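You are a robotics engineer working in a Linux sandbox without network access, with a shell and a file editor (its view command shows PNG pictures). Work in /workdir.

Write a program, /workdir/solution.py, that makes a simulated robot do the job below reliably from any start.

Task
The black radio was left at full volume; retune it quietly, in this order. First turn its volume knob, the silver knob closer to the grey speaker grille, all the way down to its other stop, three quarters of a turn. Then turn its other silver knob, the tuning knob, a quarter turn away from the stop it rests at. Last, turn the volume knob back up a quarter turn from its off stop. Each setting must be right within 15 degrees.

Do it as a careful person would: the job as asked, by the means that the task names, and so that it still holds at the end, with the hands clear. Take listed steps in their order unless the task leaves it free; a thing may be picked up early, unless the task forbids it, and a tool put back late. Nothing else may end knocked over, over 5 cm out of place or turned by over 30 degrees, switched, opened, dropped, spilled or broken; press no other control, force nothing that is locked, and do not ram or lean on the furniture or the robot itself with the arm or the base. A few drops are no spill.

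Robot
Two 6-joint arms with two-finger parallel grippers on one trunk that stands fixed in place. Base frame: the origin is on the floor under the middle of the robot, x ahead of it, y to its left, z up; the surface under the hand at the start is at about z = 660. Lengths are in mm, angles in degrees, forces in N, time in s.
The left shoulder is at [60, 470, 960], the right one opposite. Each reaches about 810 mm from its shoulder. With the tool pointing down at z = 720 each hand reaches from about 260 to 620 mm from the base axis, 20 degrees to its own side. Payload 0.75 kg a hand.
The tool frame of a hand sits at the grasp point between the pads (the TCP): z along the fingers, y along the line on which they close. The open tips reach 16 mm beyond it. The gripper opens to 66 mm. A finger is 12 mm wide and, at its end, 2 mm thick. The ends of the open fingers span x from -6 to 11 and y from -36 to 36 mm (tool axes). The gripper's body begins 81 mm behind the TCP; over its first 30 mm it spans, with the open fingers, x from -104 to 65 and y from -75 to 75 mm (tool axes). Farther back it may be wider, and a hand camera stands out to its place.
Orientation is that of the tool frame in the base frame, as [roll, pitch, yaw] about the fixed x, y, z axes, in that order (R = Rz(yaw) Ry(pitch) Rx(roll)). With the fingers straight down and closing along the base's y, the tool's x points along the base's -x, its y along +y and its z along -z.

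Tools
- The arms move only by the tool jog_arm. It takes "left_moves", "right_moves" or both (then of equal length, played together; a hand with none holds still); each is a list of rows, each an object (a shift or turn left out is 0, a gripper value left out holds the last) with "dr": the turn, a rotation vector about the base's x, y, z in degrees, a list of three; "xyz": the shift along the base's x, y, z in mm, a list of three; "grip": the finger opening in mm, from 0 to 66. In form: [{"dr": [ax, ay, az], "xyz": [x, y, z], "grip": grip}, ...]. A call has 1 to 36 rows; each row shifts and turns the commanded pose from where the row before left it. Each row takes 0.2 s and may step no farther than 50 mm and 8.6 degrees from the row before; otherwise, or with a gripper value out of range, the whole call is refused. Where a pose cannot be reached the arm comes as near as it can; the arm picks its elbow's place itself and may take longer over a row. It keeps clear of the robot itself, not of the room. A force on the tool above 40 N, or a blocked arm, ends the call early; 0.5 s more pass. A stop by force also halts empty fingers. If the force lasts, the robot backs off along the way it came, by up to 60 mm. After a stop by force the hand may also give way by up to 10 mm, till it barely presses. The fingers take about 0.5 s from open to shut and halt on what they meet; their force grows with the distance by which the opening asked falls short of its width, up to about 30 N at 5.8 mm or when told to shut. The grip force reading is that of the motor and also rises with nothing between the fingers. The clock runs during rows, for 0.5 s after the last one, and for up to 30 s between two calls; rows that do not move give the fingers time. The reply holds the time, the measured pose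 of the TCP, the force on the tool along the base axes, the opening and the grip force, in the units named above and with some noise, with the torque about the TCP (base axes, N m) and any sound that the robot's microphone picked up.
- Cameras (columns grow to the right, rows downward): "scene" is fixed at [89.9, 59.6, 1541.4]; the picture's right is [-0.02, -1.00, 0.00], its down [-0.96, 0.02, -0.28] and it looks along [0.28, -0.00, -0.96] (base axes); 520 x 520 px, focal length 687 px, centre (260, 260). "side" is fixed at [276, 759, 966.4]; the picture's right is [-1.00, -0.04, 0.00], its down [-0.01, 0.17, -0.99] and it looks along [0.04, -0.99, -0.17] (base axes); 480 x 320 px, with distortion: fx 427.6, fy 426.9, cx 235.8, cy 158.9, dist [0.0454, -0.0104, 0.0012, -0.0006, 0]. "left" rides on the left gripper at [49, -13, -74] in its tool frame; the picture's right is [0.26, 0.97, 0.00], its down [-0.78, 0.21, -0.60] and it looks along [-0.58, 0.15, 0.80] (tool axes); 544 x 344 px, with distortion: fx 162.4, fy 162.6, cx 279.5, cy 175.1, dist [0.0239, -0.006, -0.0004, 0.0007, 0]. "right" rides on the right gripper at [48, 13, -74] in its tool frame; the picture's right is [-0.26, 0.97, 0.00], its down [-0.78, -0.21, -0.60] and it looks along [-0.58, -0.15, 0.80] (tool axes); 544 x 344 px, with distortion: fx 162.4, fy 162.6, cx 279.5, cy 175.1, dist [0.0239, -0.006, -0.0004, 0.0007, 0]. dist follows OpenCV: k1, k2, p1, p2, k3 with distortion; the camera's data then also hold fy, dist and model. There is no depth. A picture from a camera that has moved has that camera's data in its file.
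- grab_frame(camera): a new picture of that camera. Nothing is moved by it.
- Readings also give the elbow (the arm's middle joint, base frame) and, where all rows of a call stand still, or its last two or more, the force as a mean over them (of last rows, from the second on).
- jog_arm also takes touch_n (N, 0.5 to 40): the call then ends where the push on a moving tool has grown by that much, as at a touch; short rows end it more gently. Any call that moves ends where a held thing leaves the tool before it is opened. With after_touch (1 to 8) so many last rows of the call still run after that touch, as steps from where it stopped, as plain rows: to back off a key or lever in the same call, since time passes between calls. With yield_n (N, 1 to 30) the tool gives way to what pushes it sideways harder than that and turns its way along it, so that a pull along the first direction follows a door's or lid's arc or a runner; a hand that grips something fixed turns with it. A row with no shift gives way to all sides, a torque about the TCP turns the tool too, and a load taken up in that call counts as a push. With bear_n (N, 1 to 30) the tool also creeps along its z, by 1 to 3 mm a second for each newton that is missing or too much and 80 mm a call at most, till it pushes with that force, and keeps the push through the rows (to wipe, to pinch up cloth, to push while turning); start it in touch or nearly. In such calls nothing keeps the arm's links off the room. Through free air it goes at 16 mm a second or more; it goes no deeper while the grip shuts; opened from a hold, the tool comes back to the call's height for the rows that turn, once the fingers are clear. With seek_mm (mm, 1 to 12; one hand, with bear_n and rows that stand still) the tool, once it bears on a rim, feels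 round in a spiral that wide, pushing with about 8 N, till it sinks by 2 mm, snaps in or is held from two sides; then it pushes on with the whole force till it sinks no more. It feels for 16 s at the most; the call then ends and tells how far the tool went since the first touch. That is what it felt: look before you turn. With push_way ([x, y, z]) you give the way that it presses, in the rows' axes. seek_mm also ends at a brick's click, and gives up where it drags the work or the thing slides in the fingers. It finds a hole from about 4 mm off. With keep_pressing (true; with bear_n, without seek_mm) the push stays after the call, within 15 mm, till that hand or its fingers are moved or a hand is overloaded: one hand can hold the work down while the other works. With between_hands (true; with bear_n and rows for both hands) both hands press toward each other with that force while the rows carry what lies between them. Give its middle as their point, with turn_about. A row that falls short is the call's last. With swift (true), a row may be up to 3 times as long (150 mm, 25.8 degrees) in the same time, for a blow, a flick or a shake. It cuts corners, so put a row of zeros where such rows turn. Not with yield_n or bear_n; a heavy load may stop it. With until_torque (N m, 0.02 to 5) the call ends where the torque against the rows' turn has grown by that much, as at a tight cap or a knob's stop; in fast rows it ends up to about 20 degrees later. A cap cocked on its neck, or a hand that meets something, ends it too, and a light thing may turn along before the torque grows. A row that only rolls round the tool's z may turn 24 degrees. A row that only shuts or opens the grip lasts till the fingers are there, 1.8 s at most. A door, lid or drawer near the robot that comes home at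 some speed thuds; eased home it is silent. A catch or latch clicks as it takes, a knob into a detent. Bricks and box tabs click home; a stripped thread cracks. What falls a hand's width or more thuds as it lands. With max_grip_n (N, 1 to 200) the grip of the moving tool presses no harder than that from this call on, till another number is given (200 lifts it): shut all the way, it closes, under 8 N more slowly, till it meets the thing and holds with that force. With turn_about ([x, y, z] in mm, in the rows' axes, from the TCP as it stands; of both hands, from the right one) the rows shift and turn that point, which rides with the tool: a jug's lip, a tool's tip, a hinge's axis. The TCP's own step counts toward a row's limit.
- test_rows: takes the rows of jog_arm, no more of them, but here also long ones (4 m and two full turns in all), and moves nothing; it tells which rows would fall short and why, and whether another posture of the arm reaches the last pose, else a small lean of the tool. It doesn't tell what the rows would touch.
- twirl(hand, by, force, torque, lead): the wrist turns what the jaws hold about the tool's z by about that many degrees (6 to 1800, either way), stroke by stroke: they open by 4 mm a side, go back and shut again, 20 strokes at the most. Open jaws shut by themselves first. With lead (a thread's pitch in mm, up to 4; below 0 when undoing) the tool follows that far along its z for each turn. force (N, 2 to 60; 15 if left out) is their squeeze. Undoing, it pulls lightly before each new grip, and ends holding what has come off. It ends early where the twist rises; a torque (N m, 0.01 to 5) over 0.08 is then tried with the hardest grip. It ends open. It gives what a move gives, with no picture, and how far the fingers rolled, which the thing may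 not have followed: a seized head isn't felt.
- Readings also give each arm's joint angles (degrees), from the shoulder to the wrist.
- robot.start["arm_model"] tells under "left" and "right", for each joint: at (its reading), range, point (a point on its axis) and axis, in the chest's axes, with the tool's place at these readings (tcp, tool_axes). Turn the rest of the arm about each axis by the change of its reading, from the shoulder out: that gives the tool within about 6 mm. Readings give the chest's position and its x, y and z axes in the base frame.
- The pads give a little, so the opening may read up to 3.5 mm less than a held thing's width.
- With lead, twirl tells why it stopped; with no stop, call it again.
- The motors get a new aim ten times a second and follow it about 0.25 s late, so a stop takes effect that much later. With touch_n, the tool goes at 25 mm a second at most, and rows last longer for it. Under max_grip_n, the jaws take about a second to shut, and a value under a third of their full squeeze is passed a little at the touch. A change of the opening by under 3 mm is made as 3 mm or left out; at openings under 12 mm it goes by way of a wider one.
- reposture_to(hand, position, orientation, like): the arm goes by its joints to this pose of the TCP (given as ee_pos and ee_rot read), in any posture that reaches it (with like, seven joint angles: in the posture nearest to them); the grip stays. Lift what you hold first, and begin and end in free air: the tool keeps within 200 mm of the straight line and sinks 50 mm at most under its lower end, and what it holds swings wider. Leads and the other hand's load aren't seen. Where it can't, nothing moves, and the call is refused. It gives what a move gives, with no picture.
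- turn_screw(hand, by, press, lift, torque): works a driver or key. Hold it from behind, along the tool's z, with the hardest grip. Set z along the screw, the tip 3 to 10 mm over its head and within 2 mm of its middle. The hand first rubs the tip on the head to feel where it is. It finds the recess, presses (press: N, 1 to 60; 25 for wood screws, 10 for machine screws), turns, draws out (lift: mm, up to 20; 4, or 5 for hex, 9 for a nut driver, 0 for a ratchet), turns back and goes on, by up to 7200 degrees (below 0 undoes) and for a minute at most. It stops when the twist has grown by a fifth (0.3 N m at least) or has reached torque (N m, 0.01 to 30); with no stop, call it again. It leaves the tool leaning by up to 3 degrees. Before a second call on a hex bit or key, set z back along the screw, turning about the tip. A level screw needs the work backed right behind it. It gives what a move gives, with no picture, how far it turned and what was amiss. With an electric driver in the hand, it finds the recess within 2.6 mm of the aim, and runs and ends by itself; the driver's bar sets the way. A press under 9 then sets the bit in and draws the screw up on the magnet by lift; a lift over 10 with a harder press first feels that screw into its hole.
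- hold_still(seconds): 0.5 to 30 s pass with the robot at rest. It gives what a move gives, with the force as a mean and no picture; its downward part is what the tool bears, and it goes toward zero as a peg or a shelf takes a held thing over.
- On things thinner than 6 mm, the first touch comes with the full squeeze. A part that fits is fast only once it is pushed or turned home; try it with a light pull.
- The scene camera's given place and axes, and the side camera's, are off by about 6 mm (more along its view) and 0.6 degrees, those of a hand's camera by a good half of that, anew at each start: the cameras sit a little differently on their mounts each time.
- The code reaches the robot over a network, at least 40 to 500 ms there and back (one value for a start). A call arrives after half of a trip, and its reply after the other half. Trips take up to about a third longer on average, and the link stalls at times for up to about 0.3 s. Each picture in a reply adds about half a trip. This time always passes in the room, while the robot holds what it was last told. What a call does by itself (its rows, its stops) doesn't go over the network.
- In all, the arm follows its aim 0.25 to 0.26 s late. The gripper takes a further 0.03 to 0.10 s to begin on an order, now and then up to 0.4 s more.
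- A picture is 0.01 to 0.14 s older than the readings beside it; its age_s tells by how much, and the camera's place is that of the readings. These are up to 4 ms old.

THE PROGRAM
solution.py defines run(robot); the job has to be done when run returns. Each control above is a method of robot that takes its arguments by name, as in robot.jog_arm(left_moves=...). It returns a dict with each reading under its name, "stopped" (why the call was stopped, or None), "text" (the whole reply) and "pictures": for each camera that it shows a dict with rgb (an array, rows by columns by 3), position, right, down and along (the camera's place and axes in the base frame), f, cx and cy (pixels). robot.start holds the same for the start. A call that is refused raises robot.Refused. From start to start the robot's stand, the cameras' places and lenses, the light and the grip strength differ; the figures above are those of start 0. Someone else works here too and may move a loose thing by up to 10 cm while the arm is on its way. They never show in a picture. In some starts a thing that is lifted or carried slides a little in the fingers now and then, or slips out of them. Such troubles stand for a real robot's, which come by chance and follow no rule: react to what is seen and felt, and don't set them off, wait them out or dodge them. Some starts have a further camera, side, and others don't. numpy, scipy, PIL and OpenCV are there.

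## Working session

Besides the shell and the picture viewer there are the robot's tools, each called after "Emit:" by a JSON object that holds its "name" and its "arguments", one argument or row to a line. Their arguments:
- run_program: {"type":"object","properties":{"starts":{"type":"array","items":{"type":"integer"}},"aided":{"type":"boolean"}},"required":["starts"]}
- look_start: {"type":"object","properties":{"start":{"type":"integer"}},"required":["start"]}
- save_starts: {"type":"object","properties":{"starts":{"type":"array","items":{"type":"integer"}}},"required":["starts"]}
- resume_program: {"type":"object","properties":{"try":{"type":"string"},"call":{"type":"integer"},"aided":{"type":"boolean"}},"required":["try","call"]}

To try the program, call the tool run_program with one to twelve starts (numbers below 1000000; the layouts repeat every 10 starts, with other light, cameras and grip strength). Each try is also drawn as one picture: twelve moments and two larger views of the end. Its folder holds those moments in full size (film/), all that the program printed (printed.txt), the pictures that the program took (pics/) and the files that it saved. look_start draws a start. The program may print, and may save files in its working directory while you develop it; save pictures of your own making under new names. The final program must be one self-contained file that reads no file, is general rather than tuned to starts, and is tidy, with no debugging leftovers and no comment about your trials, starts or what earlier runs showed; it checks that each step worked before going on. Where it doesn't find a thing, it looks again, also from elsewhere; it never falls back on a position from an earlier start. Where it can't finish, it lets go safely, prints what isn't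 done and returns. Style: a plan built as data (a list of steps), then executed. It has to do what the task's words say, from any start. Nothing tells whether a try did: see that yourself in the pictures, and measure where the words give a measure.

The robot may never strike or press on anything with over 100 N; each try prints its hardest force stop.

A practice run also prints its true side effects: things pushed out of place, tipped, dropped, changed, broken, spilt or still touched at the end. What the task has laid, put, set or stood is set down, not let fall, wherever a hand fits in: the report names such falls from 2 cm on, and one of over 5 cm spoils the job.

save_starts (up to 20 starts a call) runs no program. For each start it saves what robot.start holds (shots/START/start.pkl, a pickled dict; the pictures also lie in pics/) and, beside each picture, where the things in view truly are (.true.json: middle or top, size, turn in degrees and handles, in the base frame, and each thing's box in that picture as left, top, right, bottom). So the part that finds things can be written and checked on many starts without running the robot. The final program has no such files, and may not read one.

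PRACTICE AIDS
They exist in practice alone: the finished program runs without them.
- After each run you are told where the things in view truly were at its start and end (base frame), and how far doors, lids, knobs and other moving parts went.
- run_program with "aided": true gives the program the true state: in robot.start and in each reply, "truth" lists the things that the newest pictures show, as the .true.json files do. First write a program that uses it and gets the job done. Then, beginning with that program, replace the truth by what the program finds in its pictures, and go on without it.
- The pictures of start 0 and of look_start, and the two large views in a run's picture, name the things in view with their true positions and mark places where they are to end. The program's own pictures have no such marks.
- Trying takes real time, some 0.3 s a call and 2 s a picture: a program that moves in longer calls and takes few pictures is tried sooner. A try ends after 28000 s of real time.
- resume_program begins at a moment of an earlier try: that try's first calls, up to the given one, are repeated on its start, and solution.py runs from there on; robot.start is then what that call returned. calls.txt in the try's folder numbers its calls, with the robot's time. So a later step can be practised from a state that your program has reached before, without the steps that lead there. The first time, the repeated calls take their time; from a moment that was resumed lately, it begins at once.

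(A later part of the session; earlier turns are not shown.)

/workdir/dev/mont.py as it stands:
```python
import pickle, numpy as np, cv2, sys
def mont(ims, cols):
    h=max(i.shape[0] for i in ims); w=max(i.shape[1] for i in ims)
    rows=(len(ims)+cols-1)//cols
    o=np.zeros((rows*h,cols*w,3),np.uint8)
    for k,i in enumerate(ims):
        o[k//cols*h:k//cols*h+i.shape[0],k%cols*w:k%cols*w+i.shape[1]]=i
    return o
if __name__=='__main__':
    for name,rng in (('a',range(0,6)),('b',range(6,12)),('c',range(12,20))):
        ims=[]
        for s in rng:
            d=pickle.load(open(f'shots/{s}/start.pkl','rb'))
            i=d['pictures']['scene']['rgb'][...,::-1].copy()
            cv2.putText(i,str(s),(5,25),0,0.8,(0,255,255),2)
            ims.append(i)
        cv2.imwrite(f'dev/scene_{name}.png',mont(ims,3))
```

Emit:
{"name": "run_program", "arguments": {
  "starts": [0,5],
  "aided": true
}}

```text
start 0: the program ran to its end; ended at 112 s after 94 calls; force stops 0; side effects: none; picture: runs/003_start0/film.png
truly, at the start (base frame, mm): radio volume knob middle [461.0, 48.0, 716.0], turned to 270.0 degrees (shut 0.0, open 270.0); radio tuning knob middle [461.0, 1.0, 716.0], turned to 0.0 degrees (shut 0.0, open 270.0); radio middle [512.0, 100.0, 756.0], turned -90.0 degrees; dog towel middle [312.0, -322.0, 671.0], its own corners [[172.0, -221.0, 663.0], [170.0, -229.0, 669.0], [166.0, -235.0, 675.0], [185.0, -220.0, 680.0]], 26% lying open; lift table top middle [450.0, 0.0, 638.0], slid to -0.0 (shut 0.0, open 300.0); pin brush middle [566.0, -295.0, 678.0], turned -20.0 degrees
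truly, at the end (base frame, mm): radio volume knob middle [461.0, 48.0, 716.0], turned to 270.0 degrees (shut 0.0, open 270.0); radio tuning knob middle [461.0, 1.0, 716.0], turned to 0.0 degrees (shut 0.0, open 270.0); radio middle [512.0, 100.0, 756.0], turned -90.0 degrees; lift table top middle [450.0, 0.0, 638.0], slid to -0.0 (shut 0.0, open 300.0); dog towel middle [312.0, -322.0, 671.0], its own corners [[172.0, -221.0, 663.0], [170.0, -229.0, 669.0], [166.0, -235.0, 675.0], [185.0, -220.0, 680.0]], 26% lying open; pin brush middle [566.0, -295.0, 678.0], turned -20.0 degrees
truly, parts that move: radio volume knob turns from 0 (shut) to 270 (open) degrees: 270 at the start, 270 to 270 on the way, 270 at the end; radio tuning knob turns from 0 (shut) to 270 (open) degrees: 0 at the start, 0 to 0 on the way, 0 at the end; lift table top slides from 0 (shut) to 300 (open) mm: -0 at the start, -0 to -0 on the way, -0 at the end
9.6] None 37.9 0.1 [65.4, 49.4, 0.0, 97.9, -92.3, 44.6, 148.6]
left t 71.8 cmd [402.4  57.5 749.4] err [-2.5  6.2 -7.7] rot [ 1.4 -0.1 -0.2] F [1.4, -4.6, -4.8] None 37.9 0.0 [65.4, 49.4, 0.0, 97.9, -92.6, 44.6, 148.9]
left t 73.0 cmd [402.4  57.5 746.4] err [-2.3  5.6 -4.3] rot [ 1.  -0.2 -0.2] F [-0.1, 1.3, -0.4] None 37.9 0.2 [65.4, 49.3, 0.0, 97.9, -92.8, 44.6, 149.4]
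left t 74.1 cmd [402.4  57.5 743.4] err [-2.   5.  -0.5] rot [ 0.7 -0.4 -0.3] F [-2.1, 3.7, 3.5] None 37.9 0.0 [65.4, 49.3, 0.0, 97.9, -93.2, 44.6, 149.8]
left t 75.2 cmd [402.4  57.5 740.4] err [-1.6  4.   2.8] rot [ 0.5 -0.5 -0.3] F [-5.5, 10.2, 7.9] None 37.9 0.0 [65.4, 49.3, 0.0, 97.8, -93.5, 44.6, 150.2]
left t 76.5 cmd [402.4  57.5 737.4] err [-1.6  3.9  3. ] rot [ 0.4 -0.5 -0.3] F [-5.6, 11.7, 10.4] None 37.9 0.1 [65.4, 49.8, 0.0, 97.6, -93.6, 44.6, 150.5]
left t 77.7 cmd [402.4  57.5 734.4] err [-1.5  3.6  3.2] rot [ 0.4 -0.4 -0.2] F [-6.1, 13.6, 8.3] None 37.9 0.1 [65.4, 50.2, 0.0, 97.4, -93.9, 44.6, 150.9]
left t 78.8 cmd [402.4  57.5 731.4] err [-1.3  3.7  3.3] rot [ 0.4 -0.4 -0.2] F [-5.8, 12.3, 9.7] None 37.9 0.1 [65.4, 50.7, 0.0, 97.1, -94.1, 44.6, 151.2]
left t 80.1 cmd [402.4  57.5 734.4] err [-1.2  3.4  0.3] rot [ 0.4 -0.4 -0.2] F [-1.1, 1.7, 3.2] None 37.9 0.0 [65.4, 50.8, 0.0, 97.1, -94.1, 44.6, 151.2]
left t 81.2 cmd [402.4  57.5 737.4] err [-1.3  3.6 -2.9] rot [ 0.6 -0.4 -0.3] F [2.2, -2.7, -2.7] None 37.9 0.1 [65.4, 50.8, 0.0, 97.1, -94.1, 44.6, 151.0]
settled [403.  48. 716.] [-1.1  1.2 -3.8] [ 0.2  0.2 -0.1] [66.0, 55.5, 0.0, 92.7, -94.7, 45.0, 152.1]
settled [423.  48. 719.] [ 1.  -3.7  2.1] [-0.6 -0.1 -0.1] [63.6, 55.5, 0.0, 89.9, -95.0, 43.5, 149.7]
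left t 94.4 cmd [425.8  43.6 721.2] err [-1.4  3.4 -0.3] rot [ 0.8 -0.3  0.1] F [0.0, 3.0, 3.7] None 37.9 0.0 [63.6, 55.6, 0.0, 90.1, -94.7, 44.0, 174.5]
left t 97.0 cmd [425.8  43.6 721.2] err [-0.5  1.3  1.3] rot [-0.1 -0.8 -0. ] F [2.8, -6.6, -0.8] None 37.9 0.0 [63.6, 55.6, 0.0, 90.1, -95.9, 44.1, 151.1]
left t 99.5 cmd [425.8  43.6 721.2] err [-0.9  2.4 -1.5] rot [ 0.1 -0.3 -0.4] F [2.9, -7.8, -2.9] None 37.9 0.1 [63.4, 55.6, 0.0, 90.4, -96.3, 43.4, 126.2]
left t 102.1 cmd [425.8  43.6 721.2] err [-1.   4.5 -2.1] rot [ 0.8 -0.4 -0.6] F [1.4, -0.3, 1.7] None 37.9 0.0 [63.4, 55.6, 0.0, 90.6, -96.1, 43.6, 150.4]
settled [423.   1. 719.] [ 1.  -2.2  1.5] [-0.7 -0.2  0.2] [66.1, 60.8, 0.0, 76.8, -85.0, 45.4, 138.8]
settled [398.  48. 756.] [ -2.2   5.7 -19.4] [1.8 0.8 0.2] [66.5, 51.0, 0.0, 95.4, -90.7, 45.4, 147.3]

start 5: the program ran to its end; ended at 72 s after 94 calls; force stops 0; side effects: none; picture: runs/003_start5/film.png
truly, at the start (base frame, mm): radio volume knob middle [511.0, 48.0, 716.0], turned to 270.0 degrees (shut 0.0, open 270.0); radio tuning knob middle [511.0, 1.0, 716.0], turned to 0.0 degrees (shut 0.0, open 270.0); radio middle [562.0, 100.0, 756.0], turned -90.0 degrees; dog towel middle [362.0, -322.0, 671.0], its own corners [[222.0, -221.0, 663.0], [220.0, -229.0, 669.0], [216.0, -235.0, 675.0], [235.0, -220.0, 680.0]], 26% lying open; pin brush middle [616.0, -295.0, 678.0], turned -20.0 degrees; lift table top middle [500.0, 0.0, 638.0], slid to -0.0 (shut 0.0, open 300.0)
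truly, at the end (base frame, mm): radio volume knob middle [511.0, 48.0, 716.0], turned to 270.0 degrees (shut 0.0, open 270.0); radio tuning knob middle [511.0, 1.0, 716.0], turned to 0.0 degrees (shut 0.0, open 270.0); lift table top middle [500.0, 0.0, 638.0], slid to -0.0 (shut 0.0, open 300.0); radio middle [562.0, 100.0, 756.0], turned -90.0 degrees; dog towel middle [362.0, -322.0, 671.0], its own corners [[222.0, -221.0, 663.0], [220.0, -229.0, 669.0], [216.0, -235.0, 675.0], [235.0, -220.0, 680.0]], 26% lying open; pin brush middle [616.0, -295.0, 678.0], turned -20.0 degrees
truly, parts that move: radio volume knob turns from 0 (shut) to 270 (open) degrees: 270 at the start, 270 to 270 on the way, 270 at the end; radio tuning knob turns from 0 (shut) to 270 (open) degrees: 0 at the start, 0 to 0 on the way, 0 at the end; lift table top slides from 0 (shut) to 300 (open) mm: -0 at the start, -0 to -0 on the way, -0 at the end
2.4] None 37.7 0.0 [59.7, 52.4, 0.0, 90.9, -93.7, 40.8, 143.6]
left t 47.4 cmd [453.5  53.2 752.3] err [ -3.    7.5 -13.2] rot [ 1.6  0.4 -0.3] F [2.7, -3.9, -6.7] None 37.7 0.0 [59.7, 52.4, 0.0, 90.9, -93.8, 40.8, 143.8]
left t 48.2 cmd [453.5  53.2 749.3] err [-2.8  6.9 -9.6] rot [ 1.3  0.3 -0.3] F [0.3, -0.7, -1.9] None 37.7 0.0 [59.7, 52.4, 0.0, 90.9, -94.3, 40.8, 144.3]
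left t 49.0 cmd [453.5  53.2 746.3] err [-2.6  6.5 -6.3] rot [ 1.1  0.1 -0.3] F [-3.0, 6.3, 1.8] None 37.7 0.1 [59.7, 52.4, 0.0, 90.9, -94.5, 40.8, 144.7]
left t 49.7 cmd [453.5  53.2 743.3] err [-2.1  5.7 -2.2] rot [ 0.7 -0.1 -0.3] F [-4.8, 6.7, 5.7] None 37.7 0.0 [59.7, 52.4, 0.0, 90.9, -95.0, 40.9, 145.3]
left t 50.5 cmd [453.5  53.2 740.3] err [-1.4  4.1  1.8] rot [ 0.4 -0.2 -0.4] F [-7.7, 11.9, 9.0] None 37.7 0.1 [59.7, 52.4, 0.0, 90.7, -95.2, 40.9, 145.5]
left t 51.3 cmd [453.5  53.2 737.3] err [-1.5  4.4  1.6] rot [ 0.4 -0.2 -0.3] F [-7.1, 12.8, 9.2] None 37.7 0.1 [59.7, 52.9, 0.0, 90.5, -95.5, 40.9, 145.9]
left t 52.0 cmd [453.5  53.2 734.3] err [-1.2  3.7  1.2] rot [ 0.5 -0.1 -0.3] F [-7.5, 12.0, 9.9] None 37.7 0.1 [59.7, 53.5, 0.0, 90.1, -95.5, 40.9, 146.1]
left t 52.8 cmd [453.5  53.2 737.3] err [-1.3  3.8 -2. ] rot [ 0.6 -0.1 -0.3] F [-4.3, 9.1, 3.8] None 37.7 0.0 [59.7, 53.5, 0.0, 90.1, -95.4, 40.9, 145.9]
left t 53.6 cmd [453.5  53.2 740.3] err [-1.5  4.  -5.2] rot [ 0.7 -0.1 -0.3] F [-0.2, 2.5, 0.0] None 37.7 0.1 [59.7, 53.5, 0.0, 90.0, -95.1, 40.9, 145.6]
settled [453.  48. 716.] [ 0.2 -1.3  0.8] [ 0.1 -0.2  0.1] [60.4, 57.8, 0.0, 85.6, -94.8, 42.0, 145.9]
settled [473.  48. 719.] [ 1.  -1.2  0.2] [-0.3 -0.2  0.2] [58.2, 58.5, 0.0, 82.9, -94.8, 40.2, 143.6]
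left t 61.6 cmd [474.5  45.8 716.1] err [-0.2  3.2  1.7] rot [ 0.7 -0.6  0. ] F [-0.1, 0.6, 3.9] None 37.7 0.0 [58.0, 58.5, 0.0, 82.9, -94.2, 40.1, 167.8]
left t 63.3 cmd [474.5  45.8 716.1] err [-0.4  1.1  1.4] rot [ 0.  -0.5 -0.3] F [-1.0, -0.1, 1.7] None 37.7 0.0 [58.0, 58.6, 0.0, 82.9, -94.8, 39.7, 143.7]
left t 64.9 cmd [474.5  45.8 716.1] err [-1.3  1.8 -0.8] rot [ 0.2  0.  -0.5] F [-0.1, -1.8, 0.5] None 37.7 0.0 [57.9, 58.6, 0.0, 83.1, -94.7, 39.1, 118.5]
left t 66.6 cmd [474.5  45.8 716.1] err [-0.6  2.3 -0.2] rot [ 0.4 -0.4 -0.6] F [-0.2, 1.0, 3.5] None 37.7 0.1 [57.9, 58.6, 0.0, 83.1, -95.1, 39.4, 143.7]
settled [473.   1. 719.] [-1.6  2.1 -5.8] [ 0.5  0.1 -0.1] [61.0, 64.5, 0.0, 69.6, -83.8, 42.2, 131.4]
settled [448.  48. 756.] [  2.1   1.8 -13.7] [1.3 1.  0.1] [60.5, 53.1, 0.0, 88.2, -90.5, 41.5, 140.5]
```

```bash
cd /workdir/dev; cat > show.py <<'E'
import sys,pickle,cv2,numpy as np
from mont import mont
L=pickle.load(open(f'../runs/{sys.argv[1]}/log.pkl','rb'))
cam=sys.argv[2]; cols=int(sys.argv[3]); sc=float(sys.argv[4])
ims=[]
for kind,c,r in L:
    if kind=='pic' and c==cam:
        i=r['pictures'][c]['rgb'][...,::-1].copy()
        i=cv2.resize(i,None,fx=sc,fy=sc,interpolation=cv2.INTER_CUBIC)
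        cv2.putText(i,str(len(ims)),(5,20),0,0.6,(0,255,255),1)
        ims.append(i)
if len(sys.argv)>5: ims=[ims[int(k)] for k in sys.argv[5].split(',')]
cv2.imwrite('v.png',mont(ims,cols))
E
python3 show.py 003_start0 left 3 1
cat > fr.py <<'E'
import sys,pickle,numpy as np,kin
from scipy.spatial.transform import Rotation as Rot
import matplotlib; matplotlib.use('Agg'); import matplotlib.pyplot as plt
np.set_printoptions(precision=2,suppress=True,linewidth=200)
fig,ax=plt.subplots(6,2,figsize=(16,12))
for j,run in enumerate(sys.argv[1:]):
    L=pickle.load(open(f'../runs/{run}/log.pkl','rb'))
    kin.d=L[0][2]
    Q=[];C=[];E=[]
    for kind,c,r in L:
        if kind=='move' and c[0]=='left':
            q=np.array(r['left_joint angles']);p,R=kin.fk(q)
            pr=np.array(r['left_ee_pos']);Rr=Rot.from_euler('xyz',r['left_ee_rot'],degrees=True).as_matrix()
            E.append(np.r_[p-pr,Rot.from_matrix(R@Rr.T).as_rotvec(degrees=True)])
            q2,_=kin.ik(pr,Rr,np.clip(q,-174,174))
            qc,e=kin.ik(c[1],c[2],np.clip(q,-174,174));Q.append(q2);C.append(qc)
    Q=np.array(Q);C=np.array(C);print('fk err',np.abs(E).max(0))
    for n,i in enumerate([0,1,3,4,5,6]):
        ax[n,j].plot(C[:,i]-Q[:,i],'.-');ax[n,j].plot(np.clip(np.r_[0,np.diff(Q[:,i])],-1.5,1.5),'r.');ax[n,j].grid()
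plt.tight_layout();plt.savefig('fr.png',dpi=80)
E
python3 fr.py 003_start0 003_start5
```

```text
Traceback (most recent call last):
  File "/workdir/dev/fr.py", line 3, in <module>
    import matplotlib; matplotlib.use('Agg'); import matplotlib.pyplot as plt
    ^^^^^^^^^^^^^^^^^
ModuleNotFoundError: No module named 'matplotlib'
```

View /workdir/dev/v.png

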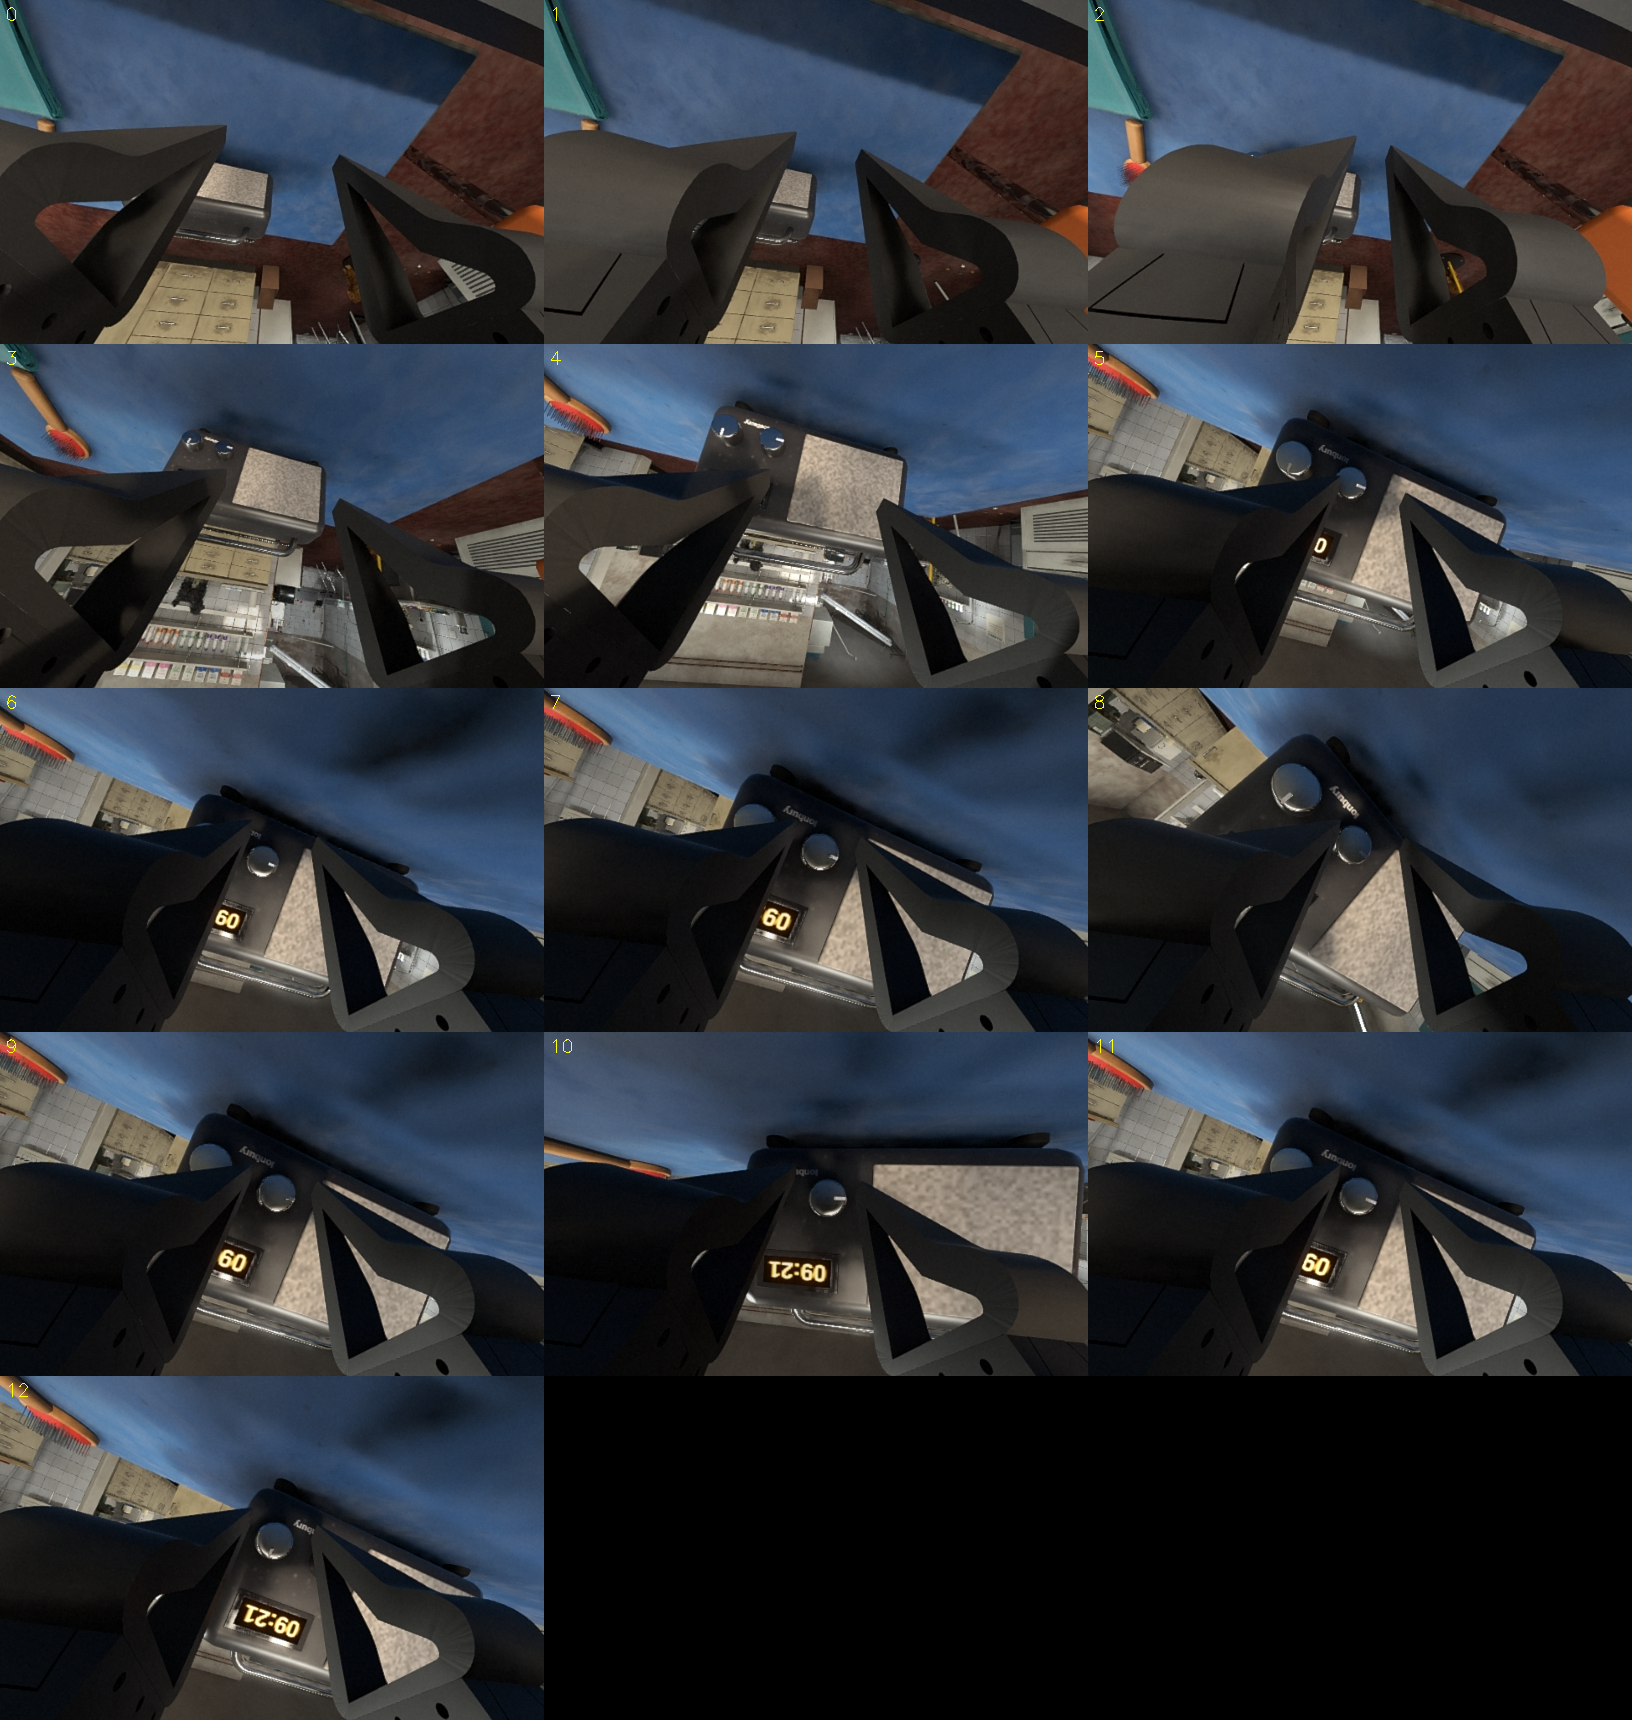

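```bash
cd /workdir/dev; cat > fr.py <<'E'
import sys,pickle,numpy as np,kin
from scipy.spatial.transform import Rotation as Rot
np.set_printoptions(precision=2,suppress=True,linewidth=200,floatmode='fixed',sign=' ')
for j,run in enumerate(sys.argv[1:]):
    L=pickle.load(open(f'../runs/{run}/log.pkl','rb'))
    kin.d=L[0][2]
    Q=[];C=[];E=[]
    for kind,c,r in L:
        if kind=='move' and c[0]=='left':
            q=np.array(r['left_joint angles']);p,R=kin.fk(q)
            pr=np.array(r['left_ee_pos']);Rr=Rot.from_euler('xyz',r['left_ee_rot'],degrees=True).as_matrix()
            E.append(np.r_[p-pr,Rot.from_matrix(R@Rr.T).as_rotvec(degrees=True)])
            q2,_=kin.ik(pr,Rr,np.clip(q,-174,174))
            qc,e=kin.ik(c[1],c[2],np.clip(q,-174,174));Q.append(q);C.append(qc)
    idx=[0,1,3,4,5,6]
    Q=np.array(Q)[:,idx];C=np.array(C)[:,idx];print('fk err',np.abs(E).max(0), np.mean(E,0))
    D=np.diff(Q,axis=0);G=(C-Q)[1:]
    for i in range(6):
        up=G[D[:,i]>0.15,i];dn=G[D[:,i]<-0.15,i]
        print('joint',i,'up %.2f+-%.2f (%d)  down %.2f+-%.2f (%d)'%(np.median(up),up.std(),len(up),np.median(dn),dn.std(),len(dn)))
    if j==0:
        for a,b in list(zip(D,G))[10:44]: print(a,b)
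E
python3 fr.py 003_start0 003_start5
python3 - <<'E'
import pickle,cv2,numpy as np
from mont import mont
ims=[]
for run in('003_start0','003_start5'):
    L=pickle.load(open(f'../runs/{run}/log.pkl','rb'))
    P=[r['pictures']['left']['rgb'] for k,c,r in L if k=='pic' and c=='left']
    for n in (7,8,12):
        i=P[n][90:220,210:350,::-1]
        i=(255*(i/255.)**0.6).astype(np.uint8)
        ims.append(cv2.resize(i,None,fx=3.5,fy=3.5,interpolation=cv2.INTER_CUBIC))
cv2.imwrite('v.png',mont(ims,3))
E
```

```text
fk err [ 0.64  0.84  0.80  0.14  0.10  0.13] [-0.07 -0.10  0.10 -0.02 -0.00  0.01]
joint 0 up 0.14+-0.10 (18)  down -0.15+-0.08 (13)
joint 1 up 0.85+-0.17 (11)  down -1.60+-0.40 (5)
joint 2 up -0.42+-0.39 (24)  down -1.41+-0.30 (24)
joint 3 up 1.18+-0.36 (23)  down 0.87+-0.36 (28)
joint 4 up -0.16+-0.19 (11)  down -0.70+-0.30 (14)
joint 5 up -0.53+-0.32 (33)  down -0.92+-0.26 (30)
[-0.20  0.00  0.10  0.20 -0.20 -0.30] [-0.24  0.17 -1.04  1.16 -0.77 -1.09]
[-0.40  0.00 -0.10  0.00 -0.20 -0.40] [-0.20  0.30 -1.29  1.08 -0.78 -0.99]
[-0.40  0.00 -0.30  0.00 -0.30 -0.30] [-0.15  0.43 -1.35  1.00 -0.69 -0.99]
[-0.40  0.00 -0.30  0.00 -0.20 -0.40] [-0.11  0.57 -1.41  0.93 -0.70 -0.90]
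[-0.20  0.10 -0.30  0.00 -0.20 -0.20] [-0.26  0.61 -1.47  0.87 -0.71 -1.01]
[-0.40  0.00 -0.30 -0.20 -0.20 -0.20] [-0.21  0.76 -1.55  1.02 -0.72 -1.13]
[ 0.00  0.00  0.00  0.00  0.00  0.00] [ 0.14  0.61 -1.17  1.07 -0.51 -0.81]
[ 0.30  0.00  0.00  0.00  0.00  0.10] [ 0.19  0.47 -0.81  1.13 -0.30 -0.60]
[ 0.40  0.00  0.00  0.00  0.00  0.30] [ 0.15  0.33 -0.45  1.20 -0.09 -0.59]
[ 0.20  0.00  0.40  0.00  0.20  0.20] [ 0.30  0.20 -0.49  1.28 -0.08 -0.49]
[ 0.40  0.00  0.40  0.20  0.30  0.40] [ 0.26  0.07 -0.54  1.16 -0.17 -0.59]
[ 0.50  0.10  0.20  0.20  0.20  0.10] [ 0.12 -0.16 -0.40  1.05 -0.16 -0.40]
[ 0.30 -0.10  0.50  0.00  0.20  0.50] [ 0.18 -0.19 -0.56  1.15 -0.16 -0.61]
[ 0.40  0.00  0.20  0.10  0.20  0.20] [ 0.14 -0.32 -0.43  1.15 -0.15 -0.53]
[ 0.00  0.00  0.00  0.00  0.00  0.00] [-0.22 -0.19 -0.76  1.05 -0.36 -0.81]
[-0.40  0.00  0.00  0.00  0.00 -0.10] [-0.18 -0.06 -1.10  0.95 -0.56 -1.00]
[-0.20  0.00  0.00 -0.50  0.00  0.20] [-0.15 -0.34 -0.36  0.83 -0.63 -0.53]
[-0.20  0.00  0.60 -0.60  0.00  0.50] [-0.12 -0.62 -0.23  0.81 -0.69 -0.37]
[-0.20  0.00  0.80 -0.70  0.00  0.80] [-0.09 -0.89 -0.30  0.89 -0.75 -0.51]
[-0.10  0.00  0.80 -0.60  0.00  0.80] [-0.16 -1.15 -0.39  0.87 -0.80 -0.64]
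[-0.20  0.00  0.70 -0.60 -0.10  0.50] [-0.14 -1.42 -0.37  0.84 -0.74 -0.48]
[-0.10 -0.10  0.60 -0.40  0.00  0.50] [-0.22 -1.57 -0.27  0.62 -0.78 -0.33]
[ 0.00  0.00  0.00  0.10  0.00 -0.20] [-0.04 -1.32 -0.97  1.14 -0.74 -0.78]
[ 0.00 -0.10 -0.40  0.70  0.00 -0.70] [ 0.14 -0.95 -1.29  1.07 -0.70 -0.74]
[ 0.20  0.00 -0.60  0.50  0.00 -0.40] [ 0.11 -0.69 -1.40  1.19 -0.65 -1.01]
[ 0.20  0.00 -0.80  0.80  0.00 -1.00] [ 0.08 -0.42 -1.33  1.01 -0.59 -0.67]
[ 0.10  0.00 -0.60  0.40  0.00 -0.40] [ 0.15 -0.14 -1.46  1.23 -0.53 -0.93]
[ 0.20  0.00 -0.80  0.70  0.00 -0.70] [ 0.12  0.14 -1.40  1.15 -0.46 -0.90]
[ 0.30  0.00 -0.70  0.70  0.00 -0.70] [-0.02  0.42 -1.44  1.07 -0.39 -0.87]
[ 0.10  0.00 -0.80  0.50  0.00 -0.60] [ 0.04  0.71 -1.39  1.18 -0.32 -0.94]
[ 0.00  0.10  0.00 -0.30  0.00  0.30] [-0.12  0.32 -0.64  0.87 -0.39 -0.57]
[-0.10  0.00  0.50 -0.60  0.00  0.70] [-0.18  0.04 -0.40  0.85 -0.46 -0.60]
[ 0.00  0.00  0.10  0.00  0.00 -0.20] [-0.18 -0.44 -0.30  1.14 -0.48 -0.79]
[ 0.00  0.00  0.30  0.30  0.00 -0.30] [-0.18 -0.91 -0.41  1.12 -0.49 -0.89]
fk err [ 0.72  0.83  0.82  0.15  0.11  0.14] [-0.08  0.04 -0.06 -0.01  0.01 -0.01]
joint 0 up 0.19+-0.10 (18)  down -0.01+-0.07 (14)
joint 1 up 0.71+-0.18 (17)  down -1.62+-0.83 (7)
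joint 2 up -0.32+-0.33 (21)  down -1.40+-0.25 (28)
joint 3 up 1.13+-0.20 (23)  down 1.08+-0.37 (27)
joint 4 up 0.06+-0.13 (12)  down -0.34+-0.24 (18)
joint 5 up -0.48+-0.38 (37)  down -0.80+-0.31 (32)
```

View /workdir/dev/v.png

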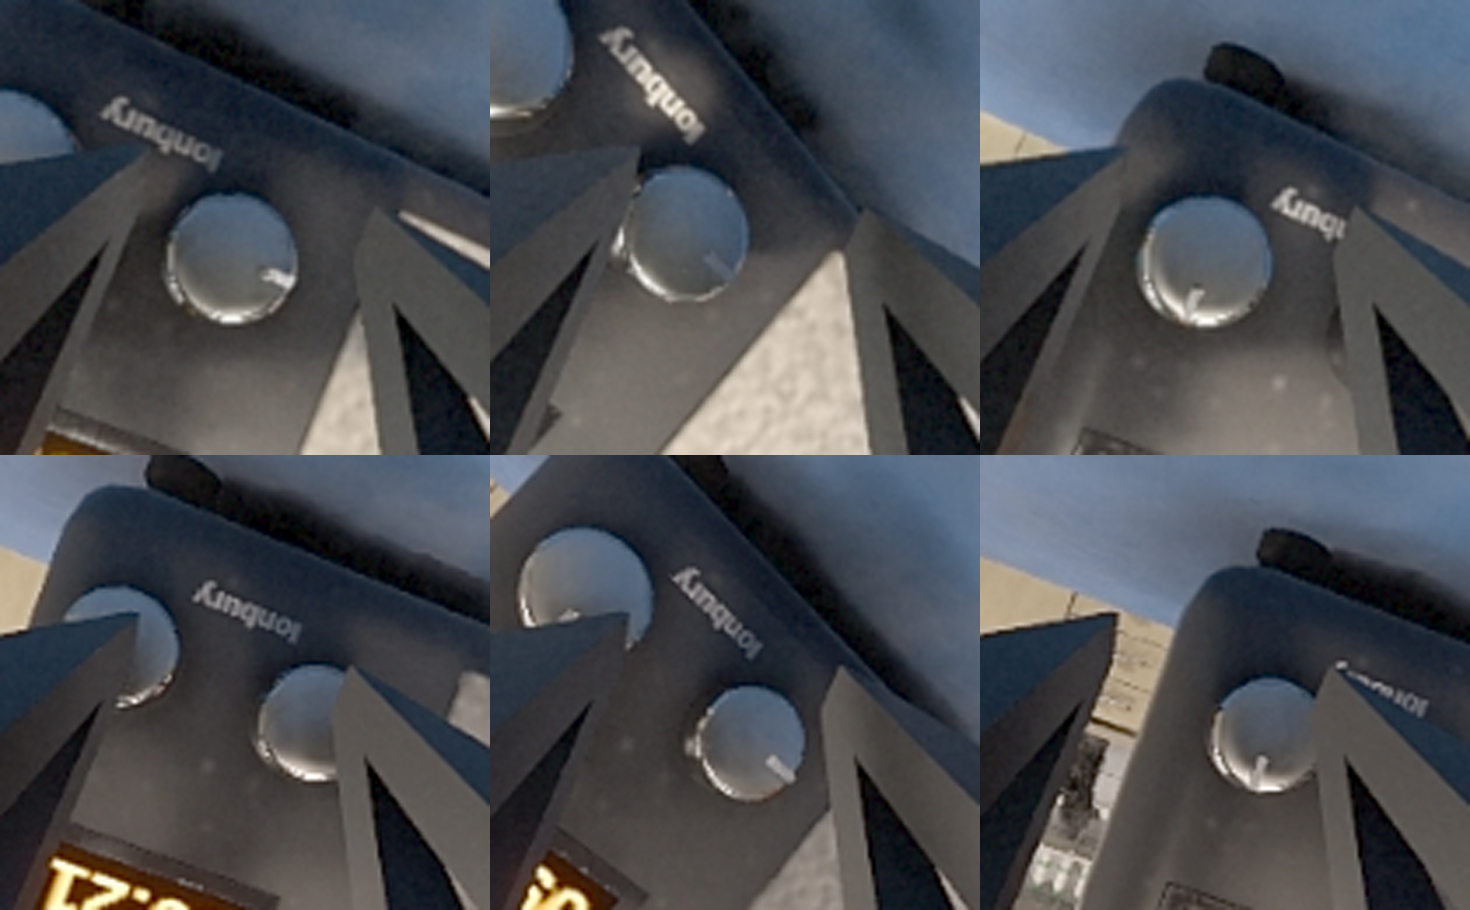

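```bash
cd /workdir/dev; python3 - <<'E'
import pickle,cv2,numpy as np
from mont import mont
L=pickle.load(open(f'../runs/003_start0/log.pkl','rb'))
P=[r['pictures']['left']['rgb'] for k,c,r in L if k=='pic' and c=='left']
W=[r['read']['left_gripper_width'] for k,c,r in L if k=='pic' and c=='left'];print(W)
ims=[]
for n in (0,2):
    i=P[n][100:344,:,::-1]
    i=(255*(i/255.)**0.6).astype(np.uint8)
    i=cv2.resize(i,None,fx=3,fy=3,interpolation=cv2.INTER_CUBIC)
    for x in range(0,544,20):
        cv2.line(i,(x*3+1,0),(x*3+1,8),(0,255,255));cv2.putText(i,str(x),(x*3-8,20),0,0.35,(0,255,255))
    for y in range(100,344,20):
        cv2.putText(i,str(y),(0,(y-100)*3+4),0,0.35,(0,255,255))
        for x in range(0,544,20): cv2.circle(i,(x*3+1,(y-100)*3+1),1,(0,255,255),-1)
    ims.append(i)
cv2.imwrite('v.png',mont(ims,1))
E
```

```text
[66.0, 37.9, 19.9, 66.0, 66.0, 37.9, 37.9, 37.9, 37.9, 37.9, 37.9, 37.9, 37.9]
```

View /workdir/dev/v.png

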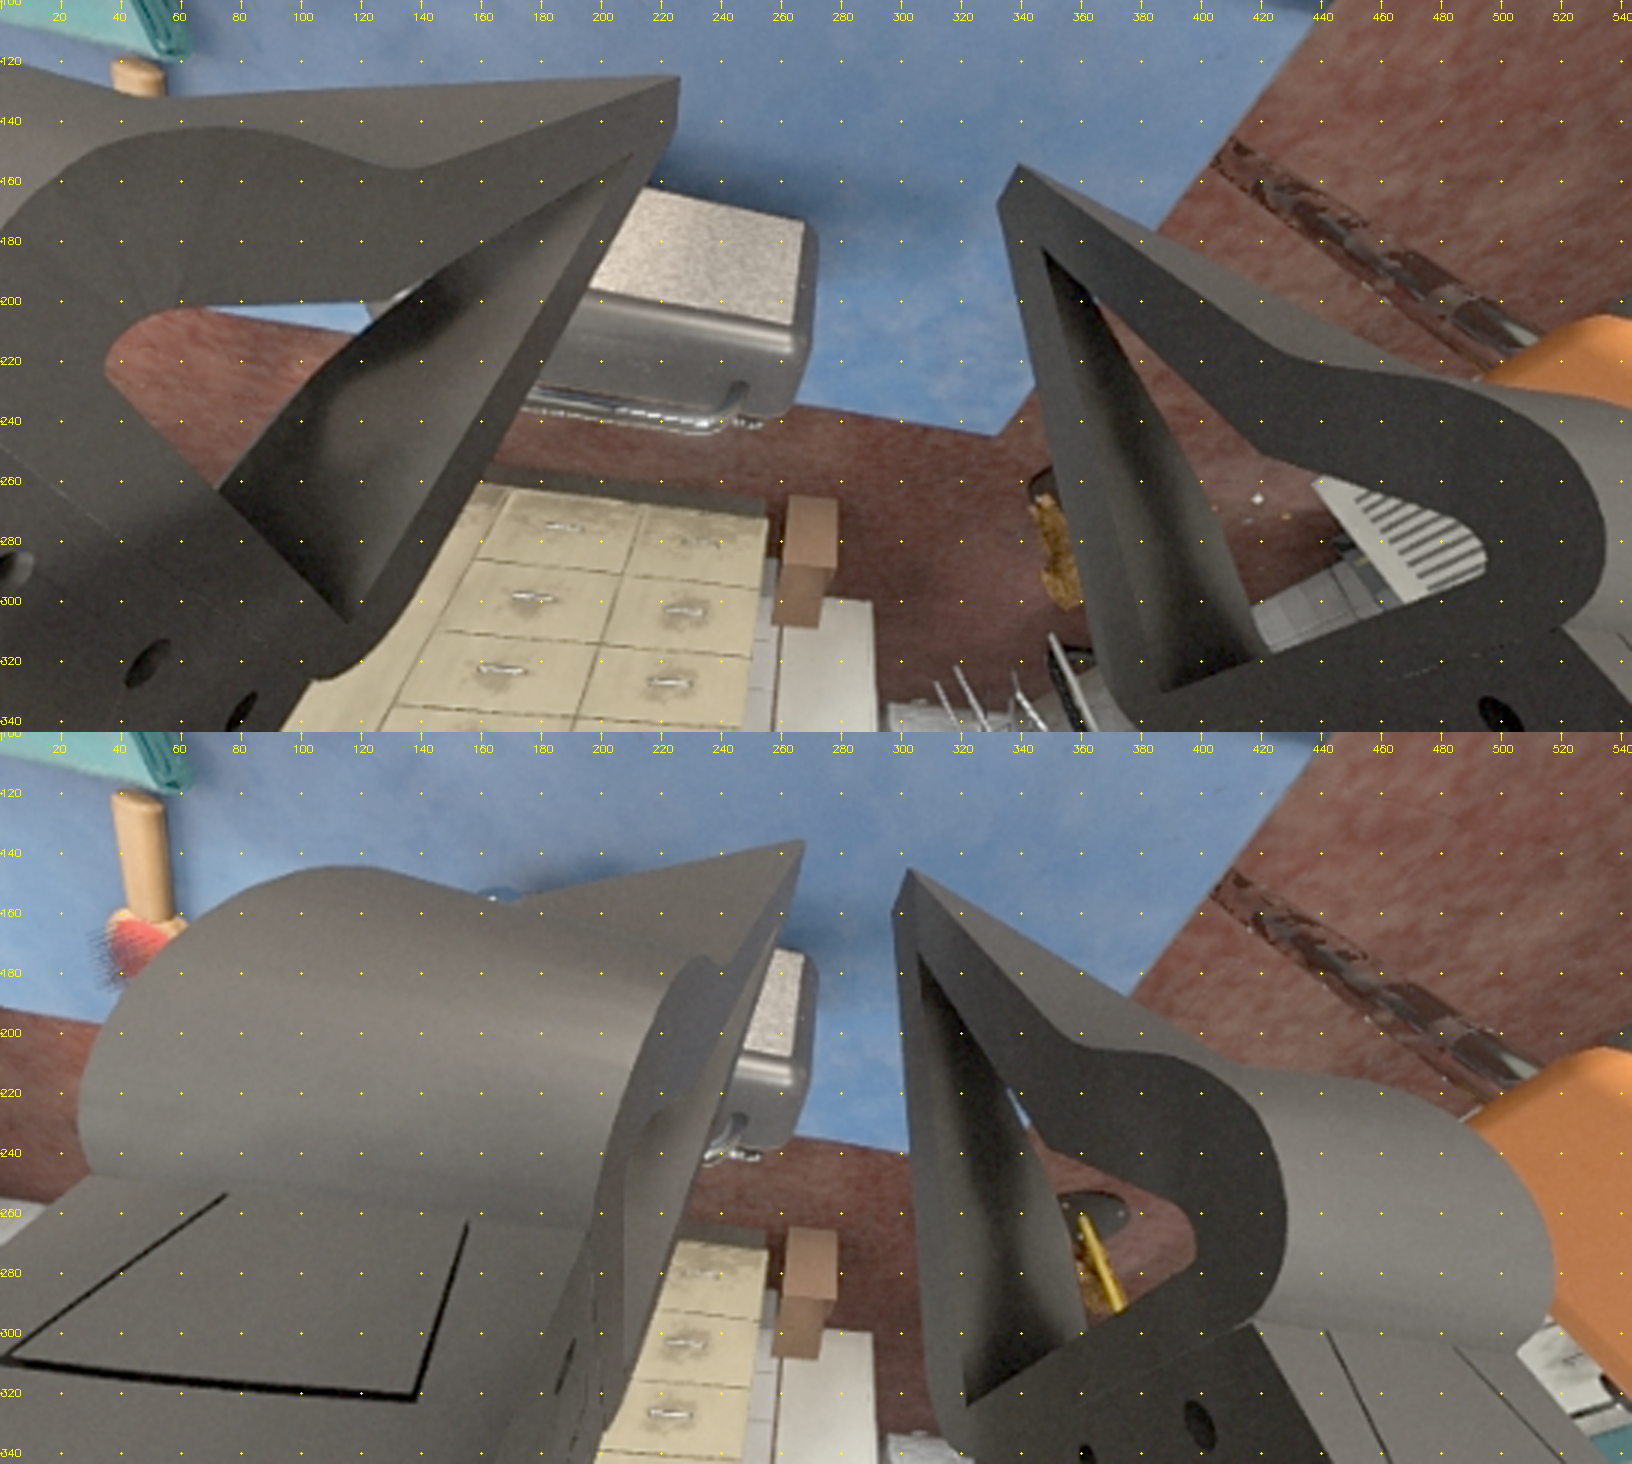

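```bash
cd /workdir/dev; cat > fing.py <<'E'
import pickle,cv2,numpy as np
from scipy.spatial.transform import Rotation as Rot
from scipy.optimize import least_squares
from scipy.ndimage import map_coordinates
np.set_printoptions(precision=2,suppress=True,linewidth=200)
def mount(pic,read,h):
    p=np.array(read[h+'_ee_pos']);R=Rot.from_euler('xyz',read[h+'_ee_rot'],degrees=True).as_matrix()
    return R.T@(pic['position']-p), np.array([pic['right'],pic['down'],pic['along']])@R
def proj(pic,c,A,P):
    q=(P-c)@A.T;x=q[:,0]/q[:,2];y=q[:,1]/q[:,2];k1,k2,p1,p2,k3=pic['dist'];r=x*x+y*y;g=1+k1*r+k2*r*r
    return np.c_[pic['f']*(x*g+2*p1*x*y+p2*(r+2*x*x))+pic['cx'],pic['fy']*(y*g+p1*(r+2*y*y)+2*p2*x*y)+pic['cy']]
if __name__=='__main__':
    L=pickle.load(open(f'../runs/003_start0/log.pkl','rb'))
    g=[r for k,c,r in L if k=='pic' and c=='left'][0];pic=g['pictures']['left']
    c,A=mount(pic,g['read'],'left');print(c,A)
    obs={66:[(226,125),(225.5,139),(339,154.3),(332,167.5)],19.9:[(267.6,135.5),(266,149),(302.6,145),(297,159)]}
    lin={66:[(60,132),(135,297),(470,224),(368,325)],19.9:[(175,156),(205,325),(410,210),(309,320)]}
    def f(v):
        cc=c+v[:3];r=[]
        for w in obs:
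            for j,s in enumerate((-1,1)):
                a=np.array([v[3],s*(w/2+v[4]),16]);b=np.array([-v[3],s*w/2,16])
                o=a+np.array([v[5],s*v[6],-40]);i=b+np.array([v[7],0,-40])
                u=proj(pic,cc,A,np.array([a,b,o,i]))
                r+=list((u[:2]-obs[w][2*j:2*j+2]).ravel())
                for e,t,q in ((u[0],u[2],lin[w][2*j]),(u[1],u[3],lin[w][2*j+1])):
                    d=(t-e)/np.linalg.norm(t-e);r.append((d[0]*(q[1]-e[1])-d[1]*(q[0]-e[0]))*0.5)
        return np.array(r)
    s=least_squares(f,[0,0,0,5,0,5,20,-5]);print(s.x,s.fun)
    # montage of tips in the start pictures
    from mont import mont
    ims=[]
    v=s.x
    for st in range(10):
        d=pickle.load(open(f'../shots/{st}/start.pkl','rb'))
        for h in('left','right'):
            pic=d['pictures'][h];c,A=mount(pic,d,h)
            if st<2: print(h,c,pic['cx'],pic['cy'],pic['f'])
            i=(255*(pic['rgb'][...,::-1]/255.)**0.6).astype(np.uint8)
            i=cv2.resize(i[110:190,200:360],None,fx=2.5,fy=2.5)
            u=proj(pic,c,A,np.array([[x,y,16] for x in(v[3],-v[3]) for y in(-33,33)]))
            for q in u: cv2.circle(i,tuple(((q-[200,110]+.5)*2.5).astype(int)),2,(0,255,255),-1)
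            ims.append(i)
    cv2.imwrite('v.png',mont(ims,4))
E
python3 fing.py
```

```text
[ 50.14 -12.95 -73.18] [[ 0.26  0.97 -0.  ]
 [-0.78  0.2  -0.6 ]
 [-0.58  0.15  0.8 ]]
[-10.11   0.92   6.4    4.37  -0.59   7.42  20.28  -7.24] [-2.97 -0.14 -4.42  0.95  0.54  3.06 -1.06 -1.07  0.13 -1.75  0.84  3.05 -0.66  0.31 -3.31  0.68 -0.38 12.45 -2.65 -1.05 -1.   -1.58 -0.5  -3.09]
left [ 48.92 -12.97 -73.67] 279.5 175.1 162.4
right [ 48.46  13.54 -74.07] 279.5 175.1 162.4
left [ 48.31 -13.01 -73.88] 279.5 175.1 162.4
right [ 49.29  12.7  -74.1 ] 279.5 175.1 162.4
```

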